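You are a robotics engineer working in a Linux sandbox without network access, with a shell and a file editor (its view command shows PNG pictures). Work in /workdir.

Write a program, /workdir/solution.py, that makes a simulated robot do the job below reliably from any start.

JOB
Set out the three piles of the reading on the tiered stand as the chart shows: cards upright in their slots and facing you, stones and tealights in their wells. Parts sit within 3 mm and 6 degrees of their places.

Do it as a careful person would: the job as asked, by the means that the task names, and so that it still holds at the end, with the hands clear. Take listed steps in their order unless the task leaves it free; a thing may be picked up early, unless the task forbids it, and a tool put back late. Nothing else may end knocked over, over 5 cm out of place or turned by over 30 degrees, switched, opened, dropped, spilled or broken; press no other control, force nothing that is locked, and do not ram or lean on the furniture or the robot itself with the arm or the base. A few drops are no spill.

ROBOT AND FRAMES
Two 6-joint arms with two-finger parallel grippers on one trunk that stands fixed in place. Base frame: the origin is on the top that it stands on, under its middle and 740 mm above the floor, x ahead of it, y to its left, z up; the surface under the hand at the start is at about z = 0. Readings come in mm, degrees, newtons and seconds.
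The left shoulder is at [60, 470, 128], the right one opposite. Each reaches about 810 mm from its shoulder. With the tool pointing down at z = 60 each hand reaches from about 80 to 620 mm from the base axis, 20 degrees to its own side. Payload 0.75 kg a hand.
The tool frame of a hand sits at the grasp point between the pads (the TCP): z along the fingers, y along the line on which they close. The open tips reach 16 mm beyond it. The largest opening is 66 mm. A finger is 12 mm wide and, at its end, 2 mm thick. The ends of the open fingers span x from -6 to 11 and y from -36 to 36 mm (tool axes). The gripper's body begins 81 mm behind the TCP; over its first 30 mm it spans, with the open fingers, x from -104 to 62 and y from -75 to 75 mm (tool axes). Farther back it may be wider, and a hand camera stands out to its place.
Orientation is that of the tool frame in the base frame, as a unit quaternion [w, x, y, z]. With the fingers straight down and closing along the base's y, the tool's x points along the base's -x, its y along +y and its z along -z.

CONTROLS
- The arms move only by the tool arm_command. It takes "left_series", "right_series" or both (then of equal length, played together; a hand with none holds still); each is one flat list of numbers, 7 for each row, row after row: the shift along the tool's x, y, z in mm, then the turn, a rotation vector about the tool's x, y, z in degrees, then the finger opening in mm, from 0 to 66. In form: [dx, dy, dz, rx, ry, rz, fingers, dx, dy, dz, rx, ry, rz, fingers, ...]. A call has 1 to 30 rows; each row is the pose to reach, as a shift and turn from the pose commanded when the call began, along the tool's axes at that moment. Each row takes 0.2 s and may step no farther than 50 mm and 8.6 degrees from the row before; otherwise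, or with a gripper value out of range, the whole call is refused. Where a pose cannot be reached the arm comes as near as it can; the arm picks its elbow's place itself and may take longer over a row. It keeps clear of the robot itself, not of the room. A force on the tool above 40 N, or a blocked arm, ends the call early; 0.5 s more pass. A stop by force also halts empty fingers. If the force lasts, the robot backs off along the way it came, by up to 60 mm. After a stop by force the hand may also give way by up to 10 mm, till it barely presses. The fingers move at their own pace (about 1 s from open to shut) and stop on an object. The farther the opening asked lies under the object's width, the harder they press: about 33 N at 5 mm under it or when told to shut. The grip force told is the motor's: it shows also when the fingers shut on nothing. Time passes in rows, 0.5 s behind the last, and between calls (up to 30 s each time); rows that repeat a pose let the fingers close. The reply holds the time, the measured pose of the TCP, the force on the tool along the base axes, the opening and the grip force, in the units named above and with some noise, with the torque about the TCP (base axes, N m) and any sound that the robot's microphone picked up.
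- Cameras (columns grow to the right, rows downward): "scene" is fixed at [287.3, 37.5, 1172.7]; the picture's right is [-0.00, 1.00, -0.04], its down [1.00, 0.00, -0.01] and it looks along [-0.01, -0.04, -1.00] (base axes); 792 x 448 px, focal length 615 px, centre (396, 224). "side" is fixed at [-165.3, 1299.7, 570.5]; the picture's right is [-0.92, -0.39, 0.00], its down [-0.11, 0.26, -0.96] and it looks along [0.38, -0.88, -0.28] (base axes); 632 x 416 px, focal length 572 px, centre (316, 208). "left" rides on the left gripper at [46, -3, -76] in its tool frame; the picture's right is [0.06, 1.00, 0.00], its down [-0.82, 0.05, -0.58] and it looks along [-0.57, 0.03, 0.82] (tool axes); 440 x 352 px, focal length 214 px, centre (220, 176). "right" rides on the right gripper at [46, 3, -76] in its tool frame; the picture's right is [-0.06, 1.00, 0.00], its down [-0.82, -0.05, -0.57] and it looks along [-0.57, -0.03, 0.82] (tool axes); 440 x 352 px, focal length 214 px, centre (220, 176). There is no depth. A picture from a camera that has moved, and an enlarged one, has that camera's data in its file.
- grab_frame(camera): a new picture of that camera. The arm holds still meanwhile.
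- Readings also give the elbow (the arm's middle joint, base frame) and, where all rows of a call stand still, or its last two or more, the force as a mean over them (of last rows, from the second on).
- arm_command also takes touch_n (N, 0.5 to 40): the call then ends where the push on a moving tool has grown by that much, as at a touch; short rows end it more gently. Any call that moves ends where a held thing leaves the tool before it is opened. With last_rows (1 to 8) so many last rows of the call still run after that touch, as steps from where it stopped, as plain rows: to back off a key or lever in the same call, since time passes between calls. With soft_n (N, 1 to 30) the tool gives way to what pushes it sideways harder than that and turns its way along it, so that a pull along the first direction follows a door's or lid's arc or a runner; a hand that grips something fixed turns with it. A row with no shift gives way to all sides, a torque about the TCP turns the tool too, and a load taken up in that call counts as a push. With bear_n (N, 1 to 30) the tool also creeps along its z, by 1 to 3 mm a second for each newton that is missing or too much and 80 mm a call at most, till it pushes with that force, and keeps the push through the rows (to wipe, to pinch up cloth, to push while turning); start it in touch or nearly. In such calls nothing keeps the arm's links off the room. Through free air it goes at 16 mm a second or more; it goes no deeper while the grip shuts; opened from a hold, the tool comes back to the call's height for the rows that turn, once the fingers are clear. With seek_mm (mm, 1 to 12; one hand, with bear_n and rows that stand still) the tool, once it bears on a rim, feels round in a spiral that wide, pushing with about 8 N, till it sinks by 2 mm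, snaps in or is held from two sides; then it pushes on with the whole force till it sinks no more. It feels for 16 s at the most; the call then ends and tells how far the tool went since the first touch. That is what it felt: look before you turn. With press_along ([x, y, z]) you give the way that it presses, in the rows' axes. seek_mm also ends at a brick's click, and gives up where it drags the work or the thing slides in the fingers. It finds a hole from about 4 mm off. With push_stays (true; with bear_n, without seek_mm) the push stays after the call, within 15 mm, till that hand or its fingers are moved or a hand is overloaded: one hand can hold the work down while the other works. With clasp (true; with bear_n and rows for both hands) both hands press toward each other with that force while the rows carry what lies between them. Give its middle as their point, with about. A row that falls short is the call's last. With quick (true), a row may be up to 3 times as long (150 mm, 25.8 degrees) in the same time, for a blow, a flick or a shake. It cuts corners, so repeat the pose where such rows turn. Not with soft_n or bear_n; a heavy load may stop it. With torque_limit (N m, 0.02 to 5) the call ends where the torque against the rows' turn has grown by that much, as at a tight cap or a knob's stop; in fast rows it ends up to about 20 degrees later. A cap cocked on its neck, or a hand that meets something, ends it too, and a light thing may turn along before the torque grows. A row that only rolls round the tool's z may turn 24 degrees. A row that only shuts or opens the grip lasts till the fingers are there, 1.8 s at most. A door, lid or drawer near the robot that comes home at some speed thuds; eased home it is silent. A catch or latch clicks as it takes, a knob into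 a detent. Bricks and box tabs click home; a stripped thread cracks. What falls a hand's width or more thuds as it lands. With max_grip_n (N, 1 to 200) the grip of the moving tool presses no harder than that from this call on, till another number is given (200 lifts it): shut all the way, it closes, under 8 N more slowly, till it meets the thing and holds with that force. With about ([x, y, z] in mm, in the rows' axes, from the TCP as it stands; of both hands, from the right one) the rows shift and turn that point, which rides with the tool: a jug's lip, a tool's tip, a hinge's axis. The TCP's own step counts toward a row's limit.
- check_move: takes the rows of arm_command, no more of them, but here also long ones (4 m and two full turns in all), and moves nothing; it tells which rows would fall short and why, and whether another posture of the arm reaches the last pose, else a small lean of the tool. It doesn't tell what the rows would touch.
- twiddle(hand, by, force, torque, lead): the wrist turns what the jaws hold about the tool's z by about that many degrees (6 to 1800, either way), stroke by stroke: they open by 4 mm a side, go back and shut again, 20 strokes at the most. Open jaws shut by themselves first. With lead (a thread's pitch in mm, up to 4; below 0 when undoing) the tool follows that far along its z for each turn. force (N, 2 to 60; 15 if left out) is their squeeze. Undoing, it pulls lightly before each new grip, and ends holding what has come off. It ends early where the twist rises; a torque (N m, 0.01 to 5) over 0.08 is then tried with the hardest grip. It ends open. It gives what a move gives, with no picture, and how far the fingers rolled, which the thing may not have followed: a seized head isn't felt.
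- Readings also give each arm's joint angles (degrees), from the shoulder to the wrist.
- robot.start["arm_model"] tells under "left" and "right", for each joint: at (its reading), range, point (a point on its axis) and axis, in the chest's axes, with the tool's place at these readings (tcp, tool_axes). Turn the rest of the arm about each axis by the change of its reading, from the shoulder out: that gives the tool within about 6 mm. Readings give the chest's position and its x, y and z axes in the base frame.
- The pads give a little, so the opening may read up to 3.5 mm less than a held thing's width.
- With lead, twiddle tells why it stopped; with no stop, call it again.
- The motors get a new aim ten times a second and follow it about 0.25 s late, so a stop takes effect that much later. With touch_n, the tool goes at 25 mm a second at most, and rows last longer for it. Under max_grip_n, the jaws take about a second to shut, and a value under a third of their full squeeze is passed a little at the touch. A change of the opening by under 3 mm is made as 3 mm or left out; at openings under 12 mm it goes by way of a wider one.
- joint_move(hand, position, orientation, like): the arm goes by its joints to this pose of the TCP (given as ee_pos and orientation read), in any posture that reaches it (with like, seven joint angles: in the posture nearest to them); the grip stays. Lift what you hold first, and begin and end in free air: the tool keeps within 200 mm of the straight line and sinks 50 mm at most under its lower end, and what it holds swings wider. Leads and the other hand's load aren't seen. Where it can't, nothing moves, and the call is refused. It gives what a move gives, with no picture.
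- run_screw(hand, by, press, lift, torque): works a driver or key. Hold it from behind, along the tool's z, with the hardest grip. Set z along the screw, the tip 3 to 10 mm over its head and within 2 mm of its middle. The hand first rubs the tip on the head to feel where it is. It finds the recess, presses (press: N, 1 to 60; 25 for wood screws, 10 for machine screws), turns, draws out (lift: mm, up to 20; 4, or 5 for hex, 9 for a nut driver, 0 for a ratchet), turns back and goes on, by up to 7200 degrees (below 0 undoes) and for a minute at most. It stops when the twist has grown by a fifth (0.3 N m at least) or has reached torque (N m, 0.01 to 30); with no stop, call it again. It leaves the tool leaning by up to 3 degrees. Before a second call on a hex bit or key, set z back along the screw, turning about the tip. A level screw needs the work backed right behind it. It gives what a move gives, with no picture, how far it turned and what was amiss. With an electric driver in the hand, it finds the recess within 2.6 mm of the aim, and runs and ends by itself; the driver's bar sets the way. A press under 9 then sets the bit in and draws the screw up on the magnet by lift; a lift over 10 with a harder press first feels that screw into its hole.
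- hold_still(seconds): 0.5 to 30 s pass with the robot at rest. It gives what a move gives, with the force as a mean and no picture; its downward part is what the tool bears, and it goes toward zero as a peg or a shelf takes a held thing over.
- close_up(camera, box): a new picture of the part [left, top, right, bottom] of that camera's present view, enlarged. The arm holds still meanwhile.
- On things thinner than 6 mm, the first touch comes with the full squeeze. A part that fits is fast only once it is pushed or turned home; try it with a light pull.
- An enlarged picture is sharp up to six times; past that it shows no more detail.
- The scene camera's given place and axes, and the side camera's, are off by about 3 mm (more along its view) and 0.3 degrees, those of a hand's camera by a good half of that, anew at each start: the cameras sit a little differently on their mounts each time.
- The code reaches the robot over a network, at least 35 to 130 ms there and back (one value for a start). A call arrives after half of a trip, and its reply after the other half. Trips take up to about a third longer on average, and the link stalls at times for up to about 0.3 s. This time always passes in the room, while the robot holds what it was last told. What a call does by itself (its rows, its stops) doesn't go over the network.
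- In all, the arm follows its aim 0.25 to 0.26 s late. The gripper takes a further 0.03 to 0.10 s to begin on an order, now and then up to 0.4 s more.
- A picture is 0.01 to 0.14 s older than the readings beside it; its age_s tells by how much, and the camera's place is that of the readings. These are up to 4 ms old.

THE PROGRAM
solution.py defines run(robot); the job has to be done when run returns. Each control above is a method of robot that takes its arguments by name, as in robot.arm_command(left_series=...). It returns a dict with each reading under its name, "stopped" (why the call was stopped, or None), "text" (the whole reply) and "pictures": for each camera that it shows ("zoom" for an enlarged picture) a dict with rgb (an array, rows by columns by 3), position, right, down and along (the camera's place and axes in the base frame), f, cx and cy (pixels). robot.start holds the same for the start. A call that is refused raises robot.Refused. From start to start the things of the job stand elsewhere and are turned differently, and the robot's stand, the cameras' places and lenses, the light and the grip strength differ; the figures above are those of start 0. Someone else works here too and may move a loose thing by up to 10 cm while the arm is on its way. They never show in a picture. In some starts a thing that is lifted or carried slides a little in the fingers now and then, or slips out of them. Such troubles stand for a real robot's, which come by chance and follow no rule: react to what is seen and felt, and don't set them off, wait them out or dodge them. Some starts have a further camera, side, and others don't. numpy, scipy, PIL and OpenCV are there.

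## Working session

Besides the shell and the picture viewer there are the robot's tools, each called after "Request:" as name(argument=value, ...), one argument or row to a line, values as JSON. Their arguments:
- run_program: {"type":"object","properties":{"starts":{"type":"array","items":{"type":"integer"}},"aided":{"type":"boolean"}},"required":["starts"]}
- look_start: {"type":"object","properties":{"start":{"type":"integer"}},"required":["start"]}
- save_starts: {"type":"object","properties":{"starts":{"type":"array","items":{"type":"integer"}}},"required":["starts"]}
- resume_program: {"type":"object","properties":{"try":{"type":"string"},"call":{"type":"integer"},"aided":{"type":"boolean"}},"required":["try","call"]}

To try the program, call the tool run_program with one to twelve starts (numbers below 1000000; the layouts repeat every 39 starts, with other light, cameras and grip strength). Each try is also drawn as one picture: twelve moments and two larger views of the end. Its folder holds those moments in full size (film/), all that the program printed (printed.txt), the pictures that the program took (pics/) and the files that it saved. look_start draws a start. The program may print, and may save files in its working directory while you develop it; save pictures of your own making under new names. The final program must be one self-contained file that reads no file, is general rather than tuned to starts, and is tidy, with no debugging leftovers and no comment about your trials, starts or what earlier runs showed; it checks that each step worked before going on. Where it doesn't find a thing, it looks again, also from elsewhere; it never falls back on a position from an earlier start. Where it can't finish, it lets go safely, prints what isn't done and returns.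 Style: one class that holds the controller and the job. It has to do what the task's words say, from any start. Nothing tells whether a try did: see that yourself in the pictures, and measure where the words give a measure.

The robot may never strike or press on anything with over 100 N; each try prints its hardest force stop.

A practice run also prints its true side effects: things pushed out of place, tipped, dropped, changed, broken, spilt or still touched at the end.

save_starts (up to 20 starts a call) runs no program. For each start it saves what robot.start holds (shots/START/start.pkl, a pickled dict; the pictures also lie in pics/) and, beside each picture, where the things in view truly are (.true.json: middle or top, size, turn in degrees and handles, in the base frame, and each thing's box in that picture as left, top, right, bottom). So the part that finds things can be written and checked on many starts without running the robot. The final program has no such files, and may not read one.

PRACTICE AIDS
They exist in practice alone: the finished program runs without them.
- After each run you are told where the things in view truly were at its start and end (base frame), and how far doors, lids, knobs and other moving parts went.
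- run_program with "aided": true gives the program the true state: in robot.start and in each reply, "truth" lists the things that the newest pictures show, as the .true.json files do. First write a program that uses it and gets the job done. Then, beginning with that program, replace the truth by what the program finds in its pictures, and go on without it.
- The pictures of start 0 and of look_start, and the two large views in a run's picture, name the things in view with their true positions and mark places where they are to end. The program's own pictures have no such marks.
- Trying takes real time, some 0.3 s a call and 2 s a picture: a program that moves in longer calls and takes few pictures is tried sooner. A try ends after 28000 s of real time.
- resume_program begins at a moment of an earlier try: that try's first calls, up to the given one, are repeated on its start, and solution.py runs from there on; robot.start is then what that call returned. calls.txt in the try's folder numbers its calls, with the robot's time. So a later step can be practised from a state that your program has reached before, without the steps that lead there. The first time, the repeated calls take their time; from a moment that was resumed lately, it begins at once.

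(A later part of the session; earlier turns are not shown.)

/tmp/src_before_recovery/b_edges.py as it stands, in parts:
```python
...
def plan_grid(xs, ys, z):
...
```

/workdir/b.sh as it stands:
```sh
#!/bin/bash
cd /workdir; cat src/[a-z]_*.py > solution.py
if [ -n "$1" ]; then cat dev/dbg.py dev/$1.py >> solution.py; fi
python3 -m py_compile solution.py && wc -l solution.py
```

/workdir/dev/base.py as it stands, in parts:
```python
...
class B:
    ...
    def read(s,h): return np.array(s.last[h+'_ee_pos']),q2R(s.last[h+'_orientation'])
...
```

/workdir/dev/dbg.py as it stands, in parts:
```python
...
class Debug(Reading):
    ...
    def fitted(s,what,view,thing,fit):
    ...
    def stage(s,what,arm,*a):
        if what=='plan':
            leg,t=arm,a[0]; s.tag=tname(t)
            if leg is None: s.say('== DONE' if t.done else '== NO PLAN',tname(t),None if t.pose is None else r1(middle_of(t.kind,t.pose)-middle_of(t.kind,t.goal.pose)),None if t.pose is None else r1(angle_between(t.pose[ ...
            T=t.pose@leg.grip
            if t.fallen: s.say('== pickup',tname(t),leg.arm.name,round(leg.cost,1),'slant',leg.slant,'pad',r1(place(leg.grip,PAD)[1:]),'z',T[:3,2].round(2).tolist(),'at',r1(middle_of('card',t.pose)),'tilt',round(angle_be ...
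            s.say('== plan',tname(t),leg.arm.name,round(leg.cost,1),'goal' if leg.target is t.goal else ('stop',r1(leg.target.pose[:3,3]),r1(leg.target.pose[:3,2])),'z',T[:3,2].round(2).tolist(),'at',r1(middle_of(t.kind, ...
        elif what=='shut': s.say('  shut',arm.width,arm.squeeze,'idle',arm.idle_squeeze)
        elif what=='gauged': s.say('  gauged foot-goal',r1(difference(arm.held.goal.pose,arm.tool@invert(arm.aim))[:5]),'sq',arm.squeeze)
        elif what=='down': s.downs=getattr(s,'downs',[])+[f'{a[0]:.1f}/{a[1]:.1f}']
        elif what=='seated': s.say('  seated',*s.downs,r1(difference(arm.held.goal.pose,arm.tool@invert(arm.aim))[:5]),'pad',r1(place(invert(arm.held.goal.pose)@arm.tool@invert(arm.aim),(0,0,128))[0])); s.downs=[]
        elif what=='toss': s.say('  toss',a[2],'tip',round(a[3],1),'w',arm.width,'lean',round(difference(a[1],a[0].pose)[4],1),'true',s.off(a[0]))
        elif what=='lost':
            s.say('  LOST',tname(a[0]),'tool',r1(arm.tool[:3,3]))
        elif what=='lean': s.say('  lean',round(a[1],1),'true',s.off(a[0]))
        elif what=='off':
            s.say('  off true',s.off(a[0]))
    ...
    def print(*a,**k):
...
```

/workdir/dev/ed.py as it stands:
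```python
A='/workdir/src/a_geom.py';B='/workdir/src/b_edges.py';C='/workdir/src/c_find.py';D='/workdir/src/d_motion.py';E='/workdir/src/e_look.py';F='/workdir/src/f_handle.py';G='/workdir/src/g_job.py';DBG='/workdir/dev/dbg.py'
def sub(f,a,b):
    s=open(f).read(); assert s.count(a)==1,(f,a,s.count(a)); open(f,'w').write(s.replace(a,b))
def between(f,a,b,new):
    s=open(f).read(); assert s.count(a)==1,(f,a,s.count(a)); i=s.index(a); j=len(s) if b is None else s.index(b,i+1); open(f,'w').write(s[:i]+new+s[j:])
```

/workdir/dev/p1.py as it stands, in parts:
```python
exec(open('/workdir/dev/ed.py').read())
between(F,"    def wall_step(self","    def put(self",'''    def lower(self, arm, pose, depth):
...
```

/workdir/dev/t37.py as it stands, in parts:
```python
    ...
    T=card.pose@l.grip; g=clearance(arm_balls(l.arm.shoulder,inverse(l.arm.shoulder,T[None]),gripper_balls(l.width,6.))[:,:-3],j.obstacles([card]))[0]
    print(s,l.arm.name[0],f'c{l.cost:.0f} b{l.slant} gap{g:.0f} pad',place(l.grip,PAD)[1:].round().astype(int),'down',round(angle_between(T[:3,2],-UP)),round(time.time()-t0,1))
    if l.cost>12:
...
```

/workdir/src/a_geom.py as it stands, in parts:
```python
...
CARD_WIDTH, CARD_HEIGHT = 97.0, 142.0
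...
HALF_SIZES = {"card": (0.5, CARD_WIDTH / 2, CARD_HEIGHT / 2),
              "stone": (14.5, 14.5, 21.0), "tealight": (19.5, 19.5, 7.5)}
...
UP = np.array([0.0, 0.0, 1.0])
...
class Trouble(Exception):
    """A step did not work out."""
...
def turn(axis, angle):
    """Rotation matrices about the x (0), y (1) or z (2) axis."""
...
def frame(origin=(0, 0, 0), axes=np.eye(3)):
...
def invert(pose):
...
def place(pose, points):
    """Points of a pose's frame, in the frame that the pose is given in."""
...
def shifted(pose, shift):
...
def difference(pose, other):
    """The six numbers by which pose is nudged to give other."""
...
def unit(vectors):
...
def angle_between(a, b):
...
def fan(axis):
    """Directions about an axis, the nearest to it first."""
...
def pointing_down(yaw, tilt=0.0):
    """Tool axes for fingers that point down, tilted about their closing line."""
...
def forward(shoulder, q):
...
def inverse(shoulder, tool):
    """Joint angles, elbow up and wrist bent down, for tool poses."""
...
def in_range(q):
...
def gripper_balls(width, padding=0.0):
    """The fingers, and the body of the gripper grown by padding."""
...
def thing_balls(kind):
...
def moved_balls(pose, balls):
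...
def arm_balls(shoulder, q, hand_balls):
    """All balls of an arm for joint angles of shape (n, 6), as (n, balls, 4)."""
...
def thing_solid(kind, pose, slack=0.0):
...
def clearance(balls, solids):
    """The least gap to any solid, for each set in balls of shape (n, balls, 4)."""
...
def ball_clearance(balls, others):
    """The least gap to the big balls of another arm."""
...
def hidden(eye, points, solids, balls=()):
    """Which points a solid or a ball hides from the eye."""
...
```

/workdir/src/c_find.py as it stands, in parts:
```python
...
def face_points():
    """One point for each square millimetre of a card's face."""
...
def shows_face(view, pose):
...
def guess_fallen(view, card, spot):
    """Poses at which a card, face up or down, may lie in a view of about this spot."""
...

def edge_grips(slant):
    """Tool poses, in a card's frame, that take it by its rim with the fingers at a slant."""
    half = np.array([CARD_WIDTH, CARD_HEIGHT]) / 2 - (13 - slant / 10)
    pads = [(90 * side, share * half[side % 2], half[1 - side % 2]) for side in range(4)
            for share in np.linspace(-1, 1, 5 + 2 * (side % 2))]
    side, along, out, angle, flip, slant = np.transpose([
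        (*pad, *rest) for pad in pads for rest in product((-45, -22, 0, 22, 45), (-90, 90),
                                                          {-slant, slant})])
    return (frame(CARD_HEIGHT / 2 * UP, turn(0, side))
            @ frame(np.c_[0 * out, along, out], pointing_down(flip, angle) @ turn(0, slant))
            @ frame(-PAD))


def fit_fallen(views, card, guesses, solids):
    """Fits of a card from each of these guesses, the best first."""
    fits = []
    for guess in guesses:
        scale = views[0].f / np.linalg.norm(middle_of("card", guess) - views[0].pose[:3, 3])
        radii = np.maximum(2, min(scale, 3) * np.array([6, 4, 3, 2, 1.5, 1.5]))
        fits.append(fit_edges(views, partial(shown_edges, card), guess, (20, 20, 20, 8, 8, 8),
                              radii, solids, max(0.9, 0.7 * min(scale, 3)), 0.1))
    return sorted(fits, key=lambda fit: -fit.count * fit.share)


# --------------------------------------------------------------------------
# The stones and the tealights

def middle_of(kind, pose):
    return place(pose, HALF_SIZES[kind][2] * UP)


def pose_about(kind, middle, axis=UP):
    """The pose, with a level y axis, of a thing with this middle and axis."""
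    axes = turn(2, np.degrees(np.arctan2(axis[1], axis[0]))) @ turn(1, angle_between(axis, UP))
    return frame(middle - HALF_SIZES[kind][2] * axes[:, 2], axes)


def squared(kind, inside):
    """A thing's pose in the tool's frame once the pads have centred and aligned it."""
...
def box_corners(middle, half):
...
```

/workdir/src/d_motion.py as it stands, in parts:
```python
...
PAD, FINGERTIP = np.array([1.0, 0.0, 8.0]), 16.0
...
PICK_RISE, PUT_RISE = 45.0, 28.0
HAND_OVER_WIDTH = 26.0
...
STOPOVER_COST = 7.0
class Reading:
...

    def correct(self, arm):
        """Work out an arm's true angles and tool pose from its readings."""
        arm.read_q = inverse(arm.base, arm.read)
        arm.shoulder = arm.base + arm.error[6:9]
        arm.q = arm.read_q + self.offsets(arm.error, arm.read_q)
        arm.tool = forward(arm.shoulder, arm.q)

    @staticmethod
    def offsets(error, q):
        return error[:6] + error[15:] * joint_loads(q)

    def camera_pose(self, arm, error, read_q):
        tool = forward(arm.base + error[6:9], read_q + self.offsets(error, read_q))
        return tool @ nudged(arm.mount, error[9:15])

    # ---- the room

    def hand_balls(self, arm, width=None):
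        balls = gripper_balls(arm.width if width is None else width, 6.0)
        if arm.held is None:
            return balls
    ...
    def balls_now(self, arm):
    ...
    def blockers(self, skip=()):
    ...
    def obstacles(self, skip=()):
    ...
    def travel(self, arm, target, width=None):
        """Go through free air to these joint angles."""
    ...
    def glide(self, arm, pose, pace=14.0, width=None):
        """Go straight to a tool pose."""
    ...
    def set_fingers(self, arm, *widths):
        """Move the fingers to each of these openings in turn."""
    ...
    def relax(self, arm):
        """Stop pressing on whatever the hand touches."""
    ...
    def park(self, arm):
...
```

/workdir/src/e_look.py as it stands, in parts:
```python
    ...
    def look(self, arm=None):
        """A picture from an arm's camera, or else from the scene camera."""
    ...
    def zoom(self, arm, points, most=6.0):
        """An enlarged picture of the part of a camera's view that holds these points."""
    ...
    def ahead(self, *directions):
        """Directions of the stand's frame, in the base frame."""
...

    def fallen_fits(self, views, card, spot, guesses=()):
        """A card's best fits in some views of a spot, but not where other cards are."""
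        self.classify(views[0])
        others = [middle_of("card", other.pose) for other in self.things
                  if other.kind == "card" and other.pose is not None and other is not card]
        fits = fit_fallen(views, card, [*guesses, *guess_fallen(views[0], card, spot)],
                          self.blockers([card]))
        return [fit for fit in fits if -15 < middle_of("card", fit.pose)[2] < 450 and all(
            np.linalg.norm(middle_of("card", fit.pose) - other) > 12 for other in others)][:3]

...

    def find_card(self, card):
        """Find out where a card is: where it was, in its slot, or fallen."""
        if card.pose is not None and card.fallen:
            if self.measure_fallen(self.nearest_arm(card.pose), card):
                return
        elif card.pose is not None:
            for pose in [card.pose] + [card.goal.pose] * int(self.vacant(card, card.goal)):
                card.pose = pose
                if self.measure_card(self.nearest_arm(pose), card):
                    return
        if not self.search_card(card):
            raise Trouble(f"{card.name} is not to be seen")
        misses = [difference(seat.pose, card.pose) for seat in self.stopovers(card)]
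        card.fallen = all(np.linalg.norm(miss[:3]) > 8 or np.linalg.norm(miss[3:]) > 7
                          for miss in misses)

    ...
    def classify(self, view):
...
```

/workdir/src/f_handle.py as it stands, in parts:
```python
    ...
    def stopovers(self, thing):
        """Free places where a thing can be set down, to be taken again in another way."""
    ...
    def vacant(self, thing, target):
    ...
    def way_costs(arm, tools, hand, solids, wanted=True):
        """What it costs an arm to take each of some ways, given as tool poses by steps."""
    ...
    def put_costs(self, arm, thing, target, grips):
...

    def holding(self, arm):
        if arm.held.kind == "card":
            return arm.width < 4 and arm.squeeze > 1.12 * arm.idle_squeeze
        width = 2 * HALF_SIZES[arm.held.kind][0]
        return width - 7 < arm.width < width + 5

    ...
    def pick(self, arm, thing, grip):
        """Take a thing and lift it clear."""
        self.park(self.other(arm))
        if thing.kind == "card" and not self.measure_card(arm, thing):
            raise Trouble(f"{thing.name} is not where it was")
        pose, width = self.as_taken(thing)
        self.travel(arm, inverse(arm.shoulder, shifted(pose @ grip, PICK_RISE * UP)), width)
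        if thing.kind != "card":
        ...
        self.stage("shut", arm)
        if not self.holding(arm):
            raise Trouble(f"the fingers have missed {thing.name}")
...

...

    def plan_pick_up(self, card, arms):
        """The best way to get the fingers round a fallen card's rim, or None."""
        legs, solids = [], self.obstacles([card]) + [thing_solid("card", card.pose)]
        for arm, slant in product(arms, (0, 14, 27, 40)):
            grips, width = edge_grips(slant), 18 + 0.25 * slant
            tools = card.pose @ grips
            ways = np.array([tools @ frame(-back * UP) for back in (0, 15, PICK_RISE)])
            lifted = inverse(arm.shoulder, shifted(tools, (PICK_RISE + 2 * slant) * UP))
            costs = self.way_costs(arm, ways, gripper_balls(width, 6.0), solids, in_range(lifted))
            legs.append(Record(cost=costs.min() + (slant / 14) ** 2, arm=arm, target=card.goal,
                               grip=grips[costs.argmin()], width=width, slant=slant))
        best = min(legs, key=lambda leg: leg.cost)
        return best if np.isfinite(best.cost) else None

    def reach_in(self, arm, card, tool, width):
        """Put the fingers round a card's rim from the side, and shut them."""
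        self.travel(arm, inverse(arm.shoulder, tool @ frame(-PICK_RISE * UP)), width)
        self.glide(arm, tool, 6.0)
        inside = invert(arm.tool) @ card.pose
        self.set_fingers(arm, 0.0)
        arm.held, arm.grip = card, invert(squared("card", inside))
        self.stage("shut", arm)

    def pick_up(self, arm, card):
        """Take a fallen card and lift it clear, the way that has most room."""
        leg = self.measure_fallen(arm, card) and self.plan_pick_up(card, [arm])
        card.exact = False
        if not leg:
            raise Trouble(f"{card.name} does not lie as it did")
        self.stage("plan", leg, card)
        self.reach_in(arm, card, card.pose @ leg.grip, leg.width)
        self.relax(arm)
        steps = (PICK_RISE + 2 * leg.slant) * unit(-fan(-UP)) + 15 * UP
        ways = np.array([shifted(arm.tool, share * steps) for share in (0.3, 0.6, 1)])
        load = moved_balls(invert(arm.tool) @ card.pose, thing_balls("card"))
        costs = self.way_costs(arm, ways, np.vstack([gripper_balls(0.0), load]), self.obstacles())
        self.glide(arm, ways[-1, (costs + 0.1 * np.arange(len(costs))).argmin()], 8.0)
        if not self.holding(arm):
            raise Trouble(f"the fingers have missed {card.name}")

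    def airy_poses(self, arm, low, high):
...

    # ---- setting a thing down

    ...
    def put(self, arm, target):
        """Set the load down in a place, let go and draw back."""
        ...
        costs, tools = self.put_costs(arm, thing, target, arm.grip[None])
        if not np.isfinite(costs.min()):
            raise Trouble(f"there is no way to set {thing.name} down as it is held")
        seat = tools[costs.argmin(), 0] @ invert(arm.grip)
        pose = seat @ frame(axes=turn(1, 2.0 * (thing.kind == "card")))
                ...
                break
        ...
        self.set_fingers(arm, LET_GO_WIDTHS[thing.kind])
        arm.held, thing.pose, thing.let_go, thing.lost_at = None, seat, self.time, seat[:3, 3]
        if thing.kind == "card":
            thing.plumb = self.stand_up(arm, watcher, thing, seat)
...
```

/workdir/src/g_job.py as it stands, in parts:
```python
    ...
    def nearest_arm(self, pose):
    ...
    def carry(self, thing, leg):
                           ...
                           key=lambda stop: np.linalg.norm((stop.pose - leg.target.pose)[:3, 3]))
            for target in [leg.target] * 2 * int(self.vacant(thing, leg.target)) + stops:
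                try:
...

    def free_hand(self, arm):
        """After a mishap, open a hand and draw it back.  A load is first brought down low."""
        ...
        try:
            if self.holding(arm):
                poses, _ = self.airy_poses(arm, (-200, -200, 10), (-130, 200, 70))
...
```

```bash
cd /workdir; cat > /tmp/e.py <<'E'
exec(open('/workdir/dev/ed.py').read())
between(C,'def edge_grips(slant):','def fit_fallen(','')
sub(C,'''    return sorted(fits, key=lambda fit: -fit.count * fit.share)

''','''    return sorted(fits, key=lambda fit: -fit.count * fit.share)


def rim_grips(slant):
    """Tool poses, in a card's frame, that take it by its rim with the fingers at a slant to
    its face, and a cost for each."""
    half = np.array([CARD_WIDTH, CARD_HEIGHT]) / 2 - (14 - slant / 9)
    side, share, angle, flip, slant = np.transpose([
        (side, *rest) for side in range(4) for rest in product(
            np.linspace(-1, 1, 5 + 2 * (side % 2)), range(-48, 49, 16), (-90, 90), {-slant, slant})])
    along, out = np.where(side % 2, half[::-1, None], half[:, None])
    grips = (frame(CARD_HEIGHT / 2 * UP, turn(0, 90 * side))
             @ frame(np.c_[0 * out, share * along, out],
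                     pointing_down(flip, angle) @ turn(0, slant)) @ frame(-PAD))
    return grips, 2 * share ** 4 + (angle / 60) ** 2 + (slant / 14) ** 2

''')
between(E,'    def fallen_fits(','    def find_card(','''    def fallen_fits(self, views, card, spots, guesses=()):
        """A card's best fits in views of about these spots, but not where other cards are."""
        self.classify(views[0])
        others = [middle_of("card", other.pose) for other in self.things
                  if other.kind == "card" and other.pose is not None and other is not card]
        guesses = [*guesses] + [pose for spot in spots
                                for pose in guess_fallen(views[0], card, spot)]
        return [fit for fit in fit_fallen(views, card, guesses, self.blockers([card]))
                if fit.count > 60 and fit.share > 0.35
                and -15 < middle_of("card", fit.pose)[2] < 450
                and all(np.linalg.norm(middle_of("card", fit.pose) - other) > 12
                        for other in others)][:3]

    def measure_fallen(self, arm, card):
        """Look at a fallen card from above and twice from close by; whether it is there."""
        for each in self.arms:
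            self.park(each)
        views, fits = [], []
        for camera in (None, arm, arm):
            middle, normal = middle_of("card", card.pose), card.pose[:3, 0]
            if camera is not None:
                points = place(card.pose, face_points()[5::26, 4::22].reshape(-1, 3)) + 4 * UP
                wishes = [wish for wish in fan(-normal * np.sign(normal[2] - 0.2 * normal[0])
                                               - 0.8 * UP)
                          if all(angle_between(wish, middle - view.pose[:3, 3]) > 25
                                 for view in views[:-1])]
                if not self.face(arm, points, wishes, (270, 320, 370), skip=[card]):
                    break
            views.insert(0, self.zoom(camera, box_corners(middle, (85, 85, 30)),
                                      1.5 if camera else 2.5))
            fits = self.fallen_fits(views, card, [middle],
                                    [card.pose] + [fit.pose for fit in fits[1:]])
            if fits and fits[0].share > 0.45:
                card.pose = fits[0].pose
        for fit in fits[:1]: self.fitted("fallen", views[0], card, fit)
        card.exact = bool(fits) and fits[0].share > 0.45 and fits[0].count > 200
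        return card.exact

    def search_card(self, card):
        """Look for a card about where it was lost, then farther off; whether it is found."""
        grid = place(self.mat, plan_grid((-130, 110), range(-440, 441, 220), 0.0).reshape(-1, 3))
        near = card.lost_at * [1, 1, 0]
        spots = sorted(grid, key=lambda spot: np.linalg.norm(spot - near))
        slants = [(0, 0), (0.8, 0), (-0.6, 0.3), (0, 0.9), (0.3, -0.6)]
        leads = []
        for spot, slant in [*product([near], [None] + slants), *product(spots, [None]),
                            *product(spots[:4], slants[:2])]:
            arm, card.pose = self.nearest_arm(frame(spot)), None
            self.park(self.other(arm))
            if slant is None:
                self.park(arm)
                view, heights = self.zoom(None, box_corners(spot + 70 * UP, (180, 180, 0))), [70]
            elif self.face(arm, box_corners(spot + 110 * UP, (50, 50, 0)),
                           fan(self.ahead((slant[0], -arm.side * slant[1], -1))[0]), (340, 390)):
                view, heights = self.look(arm), [40, 110, 165]
            else:
                continue
            for fit in self.fallen_fits([view], card, spot + np.outer(heights, UP))[:1]:
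                self.fitted("lead", view, card, fit)
                if all(np.linalg.norm(difference(lead, fit.pose)) > 15 for lead in leads):
                    card.pose = fit.pose
                    leads.append(fit.pose)
                    if self.measure_fallen(self.nearest_arm(card.pose), card):
                        return True
        card.pose = None
        return False

''')
sub(F,'''    def holding(self, arm):
        if arm.held.kind == "card":
            return arm.width < 4 and arm.squeeze > 1.12 * arm.idle_squeeze
        width = 2 * HALF_SIZES[arm.held.kind][0]
''','''    @staticmethod
    def holding(arm, thing):
        if thing.kind == "card":
            return arm.width < 4 and arm.squeeze > 1.12 * arm.idle_squeeze
        width = 2 * HALF_SIZES[thing.kind][0]
''')
between(F,'    def plan_pick_up(','    # ---- setting a thing down','''    def plan_pick_up(self, card, arms):
        """The best way to get the fingers round a fallen card's rim, or None."""
        legs, solids = [], self.obstacles([card]) + [thing_solid("card", card.pose)]
        for arm, slant in product(arms, (0, 14, 27, 38, 48)):
            (grips, costs), width = rim_grips(slant), 18 + 0.22 * slant
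            tools, rise = card.pose @ grips, PICK_RISE + 15 + 2 * slant
            ways = np.array([tools @ frame(-back * UP) for back in (0, 15, PICK_RISE)])
            costs += self.way_costs(arm, ways, gripper_balls(width, 6.0), solids,
                                    in_range(inverse(arm.shoulder, shifted(tools, rise * UP))))
            legs.append(Record(cost=costs.min(), arm=arm, target=card.goal,
                               grip=grips[costs.argmin()], width=width, rise=rise))
        best = min(legs, key=lambda leg: leg.cost)
        return best if np.isfinite(best.cost) else None

    def pinch(self, arm, pose, grip, width):
        """Run the fingers over the rim of a card at this pose, and shut them."""
        self.travel(arm, inverse(arm.shoulder, pose @ grip @ frame(-PICK_RISE * UP)), width)
        self.glide(arm, pose @ grip, 6.0)
        arm.grip = invert(squared("card", invert(arm.tool) @ pose))
        self.set_fingers(arm, 0.0)
        self.stage("shut", arm)

    def pick_up(self, arm, card):
        """Take a fallen card and lift it clear, the way that has most room."""
        leg = self.measure_fallen(arm, card) and self.plan_pick_up(card, [arm])
        card.exact = False
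        if not leg:
            raise Trouble(f"{card.name} does not lie as it did")
        self.stage("plan", leg, card)
        self.pinch(arm, card.pose, leg.grip, leg.width)
        arm.held = card
        self.relax(arm)
        steps = -leg.rise * unit(fan(-UP))
        ways = np.array([shifted(arm.tool, share * steps) for share in (0.15, 0.3, 0.6, 1)])
        load = moved_balls(invert(arm.tool) @ card.pose, thing_balls("card"))
        costs = self.way_costs(arm, ways, np.vstack([gripper_balls(0.0), load]), self.obstacles())
        self.glide(arm, ways[-1, (costs + 0.1 * np.arange(len(costs))).argmin()], 8.0)
        if not self.holding(arm, card):
            raise Trouble(f"the fingers have missed {card.name}")

    def airy_poses(self, arm, low, high):
        """Poses for an arm's load, in a box of the stand's frame, and a cost for each."""
        middles = place(self.stand, self.random.uniform(low, high, (6000, 3)))
        poses = (frame(middles, Rotation.from_quat(self.random.normal(size=(6000, 4))).as_matrix())
                 @ frame(-HALF_SIZES[arm.held.kind][2] * UP))
        hand = self.hand_balls(arm) + [0, 0, 0, 12]
        costs = self.way_costs(arm, (poses @ arm.grip)[None], hand, self.obstacles())
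        return poses[costs < 15], costs[costs < 15]

    def show_card(self, arm):
        """Hold a card with its face toward the scene camera."""
        poses, costs = self.airy_poses(arm, (-130, -150, 250), (0, 150, 380))
        eye, face = self.scene_pose[:3, 3], face_points()[::20, ::16].reshape(-1, 3)
        costs += (angle_between(-poses[:, :3, 0], eye - poses[:, :3, 3]) / 20) ** 2
        q = inverse(arm.shoulder, poses @ arm.grip)
        balls, others = arm_balls(arm.shoulder, q, gripper_balls(0.0)), self.balls_now(self.other(arm))
        for i in np.argsort(costs)[:40]:
            costs[i] += 20 * hidden(eye, place(poses[i], face), (),
                                    np.vstack([balls[i], others])).mean() - 20
        if len(costs):
            self.travel(arm, q[costs.argmin()])

    def check_grip(self, arm):
        """See how a card lies in the fingers, and which way up."""
        card = arm.held
        self.park(self.other(arm))
        for _ in range(3):
            self.show_card(arm)
            pose = arm.tool @ invert(arm.grip)
            middle = middle_of("card", pose)
            view = self.zoom(None, box_corners(middle, 95))
            for fit in self.fallen_fits([view], card, [middle], [pose])[:1]:
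                self.fitted("held", view, card, fit)
                inside = invert(arm.tool) @ fit.pose
                ray = middle_of("card", inside) - place(invert(arm.tool), view.pose[:3, 3])
                error = ray * middle_of("card", inside)[1] / ray[1]
                if shows_face(view, fit.pose) and np.linalg.norm(error) < 30 and fit.count > 120:
                    arm.grip = invert(squared("card", shifted(inside, -error)))
                    return
        raise Trouble(f"{card.name} is not to be seen in the hand")

    def errand_costs(self, arm, card, grips):
        """What it costs to set a card down somewhere, with each of these grips."""
        costs = [self.put_costs(arm, card, stop, grips)[0][0]
                 + STOPOVER_COST * (np.linalg.norm(stop.pose - card.goal.pose) > 9)
                 for stop in self.stopovers(card)]
        by_head = (grips @ np.r_[PAD, 1])[:, 2] > CARD_HEIGHT - 22
        return np.where(by_head, np.min(costs, axis=0, initial=np.inf), np.inf)

    def plan_meeting(self, giver, taker):
        """A pose at which to pass a card on, and the grip, by its head if it can be."""
        (grips, grip_costs), hand = rim_grips(0), gripper_balls(HAND_OVER_WIDTH, 6.0)
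        given = moved_balls(giver.grip, hand)
        balls = np.array([moved_balls(grip, hand) for grip in grips])
        apart = np.linalg.norm(balls[:, :, None, :3] - given[:, :3], axis=-1)
        gaps = np.minimum((apart - balls[..., 3:] - given[:, 3]).min((1, 2)),
                          2 * clearance(balls, [thing_solid("card", frame())]))
        grip_costs += (np.minimum(self.errand_costs(taker, giver.held, grips), 40)
                       + np.maximum(0, 24 - gaps) ** 2 / 3 + np.where(gaps > 12, 0, np.inf))
        poses, pose_costs = self.airy_poses(giver, (-130, -120, 250), (20, 120, 400))
        backs, meetings = frame(np.outer((0, -PICK_RISE), UP))[:, None], []
        free = in_range(inverse(giver.shoulder, poses @ giver.grip @ backs[1]))
        for i in np.argsort(grip_costs)[:30]:
            costs = grip_costs[i] + pose_costs + self.way_costs(
                taker, poses @ grips[i] @ backs, hand + [0, 0, 0, 12], self.obstacles(), free)
            meetings += [(costs[k], poses[k], grips[i]) for k in np.argsort(costs)[:5]]
        for cost, pose, grip in sorted(meetings, key=lambda meeting: meeting[0]):
            mine, its = [arm_balls(arm.shoulder, inverse(arm.shoulder, (pose @ own)[None]), hand)
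                         for arm, own in ((giver, giver.grip), (taker, grip))]
            if np.isfinite(cost) and ball_clearance(mine, its[0]) > 14:
                return pose, grip
        raise Trouble(f"there is no way to pass {giver.held.name} from hand to hand")

    def hand_over(self, giver):
        """Try to pass a card to the other hand; the arm that holds it then."""
        card, taker = giver.held, self.other(giver)
        pose, grip = self.plan_meeting(giver, taker)
        self.travel(giver, inverse(giver.shoulder, pose @ giver.grip))
        self.pinch(taker, giver.tool @ invert(giver.grip), grip, HAND_OVER_WIDTH)
        keeper = taker if self.holding(taker, card) else giver
        empty = self.other(keeper)
        keeper.held, empty.held = card, None
        self.set_fingers(empty, HAND_OVER_WIDTH)
        self.glide(empty, forward(empty.shoulder, empty.goal) @ frame(-PICK_RISE * UP), 8.0)
        return keeper

    def regrip(self, arm):
        """Pass a card between the hands till one holds it fit to be set down; that arm."""
        for _ in range(5):
            self.check_grip(arm)
            if self.errand_costs(arm, arm.held, arm.grip[None])[0] < 15:
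                return arm
            arm = self.hand_over(arm)
        raise Trouble(f"{arm.held.name} cannot be taken by its head")

''')
s=open(F).read().replace('self.holding(arm):','self.holding(arm, thing):'); open(F,'w').write(s)
sub(F,'''        arm.held, thing.pose, thing.let_go, thing.lost_at = None, seat, self.time, seat[:3, 3]
''','''        arm.held, thing.pose, thing.fallen = None, seat, False
        thing.let_go, thing.lost_at = self.time, seat[:3, 3]
''')
sub(F,'''        if not np.isfinite(costs.min()):
            raise Trouble(f"there is no way to set {thing.name} down as it is held")
''','')
between(G,'            for target in [leg.target]','    def free_hand','''            for target in [leg.target] * 2 + stops:
                try:
                    if self.vacant(thing, target) and np.isfinite(
                            self.put_costs(arm, thing, target, arm.grip[None])[0].min()):
                        return self.put(arm, target)
                except Trouble as trouble:
                    if arm.held is None or not self.holding(arm, thing):
                        raise
                    print(trouble)
        finally:
            for arm in self.arms:
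                self.free_hand(arm)

''')
sub(G,'if self.holding(arm):','if self.holding(arm, thing):')
sub(DBG,"'slant',leg.slant","'w',leg.width")
E
python3 /tmp/e.py; grep -n "holding(" src/*.py | cut -c1-120; python3 dev/t37.py "range(0)" ; sed -i 's/b{l.slant}/w{l.width:.0f}/; /if l.cost>12/,$d' dev/t37.py;  python3 dev/t37.py "[3,5,7,13,17,23,26,28,29,31,32,33]"; sed -i 's/^PARTS,DROPS.*/PARTS,DROPS,CARDS,LIMIT=True,4,6,2200/' dev/exp6.py; ./b.sh exp6
```

```text
src/f_handle.py:120:    def holding(arm, thing):
src/f_handle.py:156:        if not self.holding(arm, thing):
src/f_handle.py:217:        if not self.holding(arm, card):
src/f_handle.py:299:        keeper = taker if self.holding(taker, card) else giver
src/f_handle.py:328:        if not self.holding(arm, thing):
src/g_job.py:49:                    if arm.held is None or not self.holding(arm, thing):
src/g_job.py:64:            if self.holding(arm, thing):
3 [465 -43  32] t81 l c18 w29 gap1 pad [ 40 113] down 38 0.1
5 [459  97  30] t75 r c16 w29 gap6 pad [-40 113] down 48 0.1
7 [258 -82  46] t76 l c17 w29 gap2 pad [-40  92] down 39 0.2
13 [468 186  29] t90 l c46 w29 gap-0 pad [-40 133] down 31 0.1
17 [300  -8  60] t63 l c45 w29 gap-0 pad [40 50] down 54 0.2
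23 [152 286  16] t81 l c40 w26 gap-2 pad [-39  51] down 44 0.1
26 [ 407 -229   17] t82 r c18 w29 gap1 pad [ 20 133] down 34 0.1
28 [428   5  52] t45 r c15 w29 gap4 pad [-40  92] down 58 0.2
29 [ 214 -242   22] t75 r c41 w26 gap-1 pad [ 19 132] down 37 0.2
31 [265 112  50] t73 r c16 w29 gap4 pad [-40  92] down 50 0.2
32 [297  58  60] t117 l c39 w26 gap-0 pad [39 91] down 51 0.2
33 [318 246  26] t90 l c18 w29 gap1 pad [  0 133] down 40 0.2
2556 solution.py
```

```bash
cd /workdir && ls && ls src dev && wc -l src/*.py && cat b.sh && cat dev/dbg.py && cat dev/exp6.py && cat dev/full.py
```

```text
__pycache__
b.sh
dev
pics
runs
shots
solution.py
src
start0
view
dev:
an.py
an2.py
arm.py
ba.py
ba0.py
ba2.py
base.py
cards.py
chart.py
chart2.py
col.py
dbg.py
e1.py
e2.py
e3.py
e4.py
e5.py
e6.py
ed.py
exp1.py
exp2.py
exp3.py
exp4.py
exp5.py
exp6.py
faces.pkl
fallen.pkl
fallen_fit0.pkl
fallen_fit19.pkl
fit.py
full.py
grip.py
keep.pkl
kin.py
lg.py
mont.py
mount.py
n.sh
off.py
p1.py
rect.py
servo.py
sight.pkl
sight2.pkl
st.py
stub.py
surv.py
survey.py
t10.py
t11.py
t12.py
t13.py
t14.py
t15.py
t16.py
t17.py
t18.py
t19.py
t2.py
t20.py
t21.py
t22.pkl
t22.py
t23.py
t24.py
t25.pkl
t25.py
t26.py
t27.py
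t28.py
t29.py
t3.py
t30.py
t31.py
t32.py
t33.py
t34.py
t35.py
t36.py
t37.py
t38.py
t4.py
t5.py
t6.py
t7.py
t8.py
t9.py
t_chart.py
t_stand.py
tru.py
walls.py

src:
a_geom.py
b_edges.py
c_find.py
d_motion.py
e_look.py
f_handle.py
g_job.py
   342 src/a_geom.py
   239 src/b_edges.py
   400 src/c_find.py
   330 src/d_motion.py
   541 src/e_look.py
   434 src/f_handle.py
   146 src/g_job.py
  2432 total
#!/bin/bash
cd /workdir; cat src/[a-z]_*.py > solution.py
if [ -n "$1" ]; then cat dev/dbg.py dev/$1.py >> solution.py; fi
python3 -m py_compile solution.py && wc -l solution.py


import pickle, time, traceback
np.set_printoptions(suppress=True, precision=1, linewidth=200)
TNAMES={'top card of pile 1':'moon card','middle card of pile 1':'heart card','low card of pile 1':'river card','top card of pile 2':'flame card','middle card of pile 2':'sun card','low card of pile 2':'key card',
 'top card of pile 3':'leaf card','middle card of pile 3':'star card','low card of pile 3':'feather card','green stone':'jade marker','pink stone':'rose quartz marker','blue stone':'lapis marker','yellow tealight':'yellow tealight','teal tealight':'teal tealight','pink tealight':'pink tealight'}
def tname(t): return next(v for k,v in TNAMES.items() if k in t.name)
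def r1(x): return np.round(np.asarray(x,float),1)
class Debug(Reading):
    limit=2100
    def __init__(s, robot):
        s.log=[]; s.truth={}; s.calls=-1; s.tag=''; s.t0=time.time(); s.notes=open('notes.txt','w'); s.t=0; s.fresh={}
        class Spy:
            start=robot.start; Refused=robot.Refused
            def __getattr__(_,n):
                def f(**k):
                    s.calls+=1
                    if s.t>s.limit: raise KeyError('budget')
                    r=getattr(robot,n)(**k); s.t=r.get('t',s.t)
                    if r.get('pictures'): s.fresh={t['name']:t for t in r.get('truth') or []}; s.truth.update(s.fresh)
                    if r.get('stopped') or 'ound' in r['text'].replace('round',''): s.say('REPLY',r.get('stopped'),[l for l in r['text'].split('\n') if 'ound' in l],r.get('left_joint angles'),r.get('right_joint angles'))
                    return r
                return f
        s.calls=0
        super().__init__(Spy())
    def say(s,*a):
        print(f'[{s.calls} t={s.t:.0f} p{len(s.log)-1}]',*a,file=s.notes,flush=True)
    def view(s, picture, arm):
        v=super().view(picture, arm)
        if not any(picture is p for p in s.robot.start['pictures'].values()):
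            pic=dict(picture); pic['rgb']=cv2.imencode('.png',picture['rgb'])[1]
            s.log.append(dict(pic=pic,pose=v.pose.copy(),balls=v.balls.astype(np.float32),camera=v.camera,tag=s.tag,t=s.t,call=s.calls,truth=s.fresh,
               arms=[dict(read_q=a.read_q,error=a.error.copy(),mount=a.mount,base=a.base,tool=a.tool,width=a.width,grip=getattr(a,'grip',None),held=a.held and a.held.name) for a in s.arms],
               things=[dict(name=t.name,kind=t.kind,pose=t.pose,exact=t.exact) for t in s.things],racks=list(s.racks),chart=s.chart,stand=s.stand))
            v.n=len(s.log)-1; v.truth=s.fresh
        return v
    def anchor(s,arm,*a):
        s.say('ANCHOR',arm.name,r1(arm.q-arm.goal) if arm.goal is not None else ''); super().anchor(arm,*a)
    def hand_over(s,giver):
        s.say('== hand_over from',giver.name,'pad',r1(place(giver.grip,PAD)[1:])); t=super().hand_over(giver); s.say('   now pad',r1(place(t.grip,PAD)[1:])); return t
    def check_grip(s,arm):
        g=arm.grip; super().check_grip(arm); s.say('== grip changed by',r1(difference(invert(g)@frame(place(g,PAD)),invert(arm.grip)@frame(place(g,PAD)))))
    def W(s):
        y0=round(s.mat[1,3]/50)*50
        return frame((291,y0,0))@invert(s.mat)
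    def vs(s,thing,pose,truth=None):
        t=(s.fresh if truth is None else truth).get(tname(thing))
        if t is None or pose is None: return 'no truth'
        p=s.W()@pose
        return f"err {r1(middle_of(thing.kind,p)-t['centre'])} tilt {angle_between(p[:3,2],UP):.1f}/{t.get('tilt')}"
    def fitted(s,what,view,thing,fit):
        if what=='scene':
            s.say('   scene',fit.count,round(fit.share,2),np.round(difference(s.mat,fit.pose)[[0,1,5]],2).tolist())
        elif what=='stand':
            s.say('   steady',view.camera,fit.count,round(fit.share,2),r1(difference(view.pose,fit.pose)))
        else: s.say('   fit',what,tname(thing),view.camera,fit.count,round(fit.share,2),s.vs(thing,fit.pose,view.truth))
    def stage(s,what,arm,*a):
        if what=='plan':
            leg,t=arm,a[0]; s.tag=tname(t)
            if leg is None: s.say('== DONE' if t.done else '== NO PLAN',tname(t),None if t.pose is None else r1(middle_of(t.kind,t.pose)-middle_of(t.kind,t.goal.pose)),None if t.pose is None else r1(angle_between(t.pose[:3,2],UP)),'true',s.off(t)); return
            T=t.pose@leg.grip
            if t.fallen: s.say('== pickup',tname(t),leg.arm.name,round(leg.cost,1),'w',leg.width,'pad',r1(place(leg.grip,PAD)[1:]),'z',T[:3,2].round(2).tolist(),'at',r1(middle_of('card',t.pose)),'tilt',round(angle_between(t.pose[:3,2],UP))); return
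            s.say('== plan',tname(t),leg.arm.name,round(leg.cost,1),'goal' if leg.target is t.goal else ('stop',r1(leg.target.pose[:3,3]),r1(leg.target.pose[:3,2])),'z',T[:3,2].round(2).tolist(),'at',r1(middle_of(t.kind,t.pose)),'off',r1(middle_of(t.kind,t.pose)-middle_of(t.kind,t.goal.pose)))
        elif what=='shut': s.say('  shut',arm.width,arm.squeeze,'idle',arm.idle_squeeze)
        elif what=='gauged': s.say('  gauged foot-goal',r1(difference(arm.held.goal.pose,arm.tool@invert(arm.aim))[:5]),'sq',arm.squeeze)
        elif what=='down': s.downs=getattr(s,'downs',[])+[f'{a[0]:.1f}/{a[1]:.1f}']
        elif what=='seated': s.say('  seated',*s.downs,r1(difference(arm.held.goal.pose,arm.tool@invert(arm.aim))[:5]),'pad',r1(place(invert(arm.held.goal.pose)@arm.tool@invert(arm.aim),(0,0,128))[0])); s.downs=[]
        elif what=='toss': s.say('  toss',a[2],'tip',round(a[3],1),'w',arm.width,'lean',round(difference(a[1],a[0].pose)[4],1),'true',s.off(a[0]))
        elif what=='lost':
            s.say('  LOST',tname(a[0]),'tool',r1(arm.tool[:3,3]))
        elif what=='lean': s.say('  lean',round(a[1],1),'true',s.off(a[0]))
        elif what=='off':
            s.say('  off true',s.off(a[0]))
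    def off(s,t):
        x=s.fresh.get(tname(t))
        return None if x is None else (r1(x['centre']-middle_of(t.kind,s.W()@t.goal.pose)).tolist(),x.get('tilt'))
    def save(s):
        pickle.dump(dict(log=s.log,stand=s.mat,scene_pose=s.scene_pose,greys=s.greys,start=s.robot.start,things=[{k:(vars(v) if k=='goal' else v) for k,v in vars(t).items()} for t in s.things],error=[a.error for a in s.arms]),open('log.pkl','wb'))
        _print('calls',s.calls,'pics',len(s.log),'t',round(s.t),'real',round(time.time()-s.t0),'cpu',round(time.process_time()))
_print=print; QUIET=True
def debug_run(robot,f):
    global print
    j=Debug(robot)
    def print(*a,**k):
        if 'file' not in k: j.say('PRINT',*a)
        if "file" in k or not QUIET: _print(*a,**k)
    try: f(j)
    except Exception as e: _print('BUDGET' if e.args==('budget',) else traceback.format_exc()[-1200:])
    finally: j.save()
def install_drops(j,rng):
    """j.drop=True makes the next plain carry lose its load somewhere on the way"""
    send=j.send; j.drop=False; j.lifted=False
    def send2(arm,poses,widths=None):
        if j.drop and arm.held is not None and widths is None and len(poses)>9 and j.lifted:
            k=int(rng.integers(1,len(poses))); j.drop=False
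            poses=poses[:k+2]; w=[0.0]*(k-1)+[14.0]*3
            try: send(arm,poses,w[:len(poses)])
            except Trouble: pass
            j.set_fingers(arm,0.0) if not arm.adrift else None
            for e in j.arms: j.assume_command(e); e.adrift=True
            j.say('== DROPPED at',r1(arm.tool[:3,3]))
            raise Trouble("dropped on purpose")
        return send(arm,poses,widths)
    j.send=send2; pk=j.pick
    def pick(*a):
        j.lifted=False; pk(*a); j.lifted=True
    j.pick=pick
PARTS,DROPS,CARDS,LIMIT=True,4,6,2200
def exp(j):
    j.limit=LIMIT
    rng=np.random.default_rng(int(abs(j.robot.start['left_ee_pos'][0])*10))
    j.survey(); install_drops(j,rng)
    if PARTS:
        for t in j.in_turn():
            if t.kind!='card': j.bring(t)
    cards=[t for t in j.in_turn() if t.kind=='card']
    cards=[cards[i] for i in sorted(rng.choice(9,CARDS,replace=False))]
    drops=set(rng.choice(CARDS,DROPS,replace=False))
    for n,c in enumerate(cards):
        j.drop=n in drops; j.bring(c)
        if n in drops: j.say('== RESULT',tname(c),c.done); _print('RESULT',tname(c),c.done)
    for a in j.arms: j.park(a)
def run(robot):
    debug_run(robot,exp)
def run(robot): debug_run(robot,lambda j:j.lay_out())
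```

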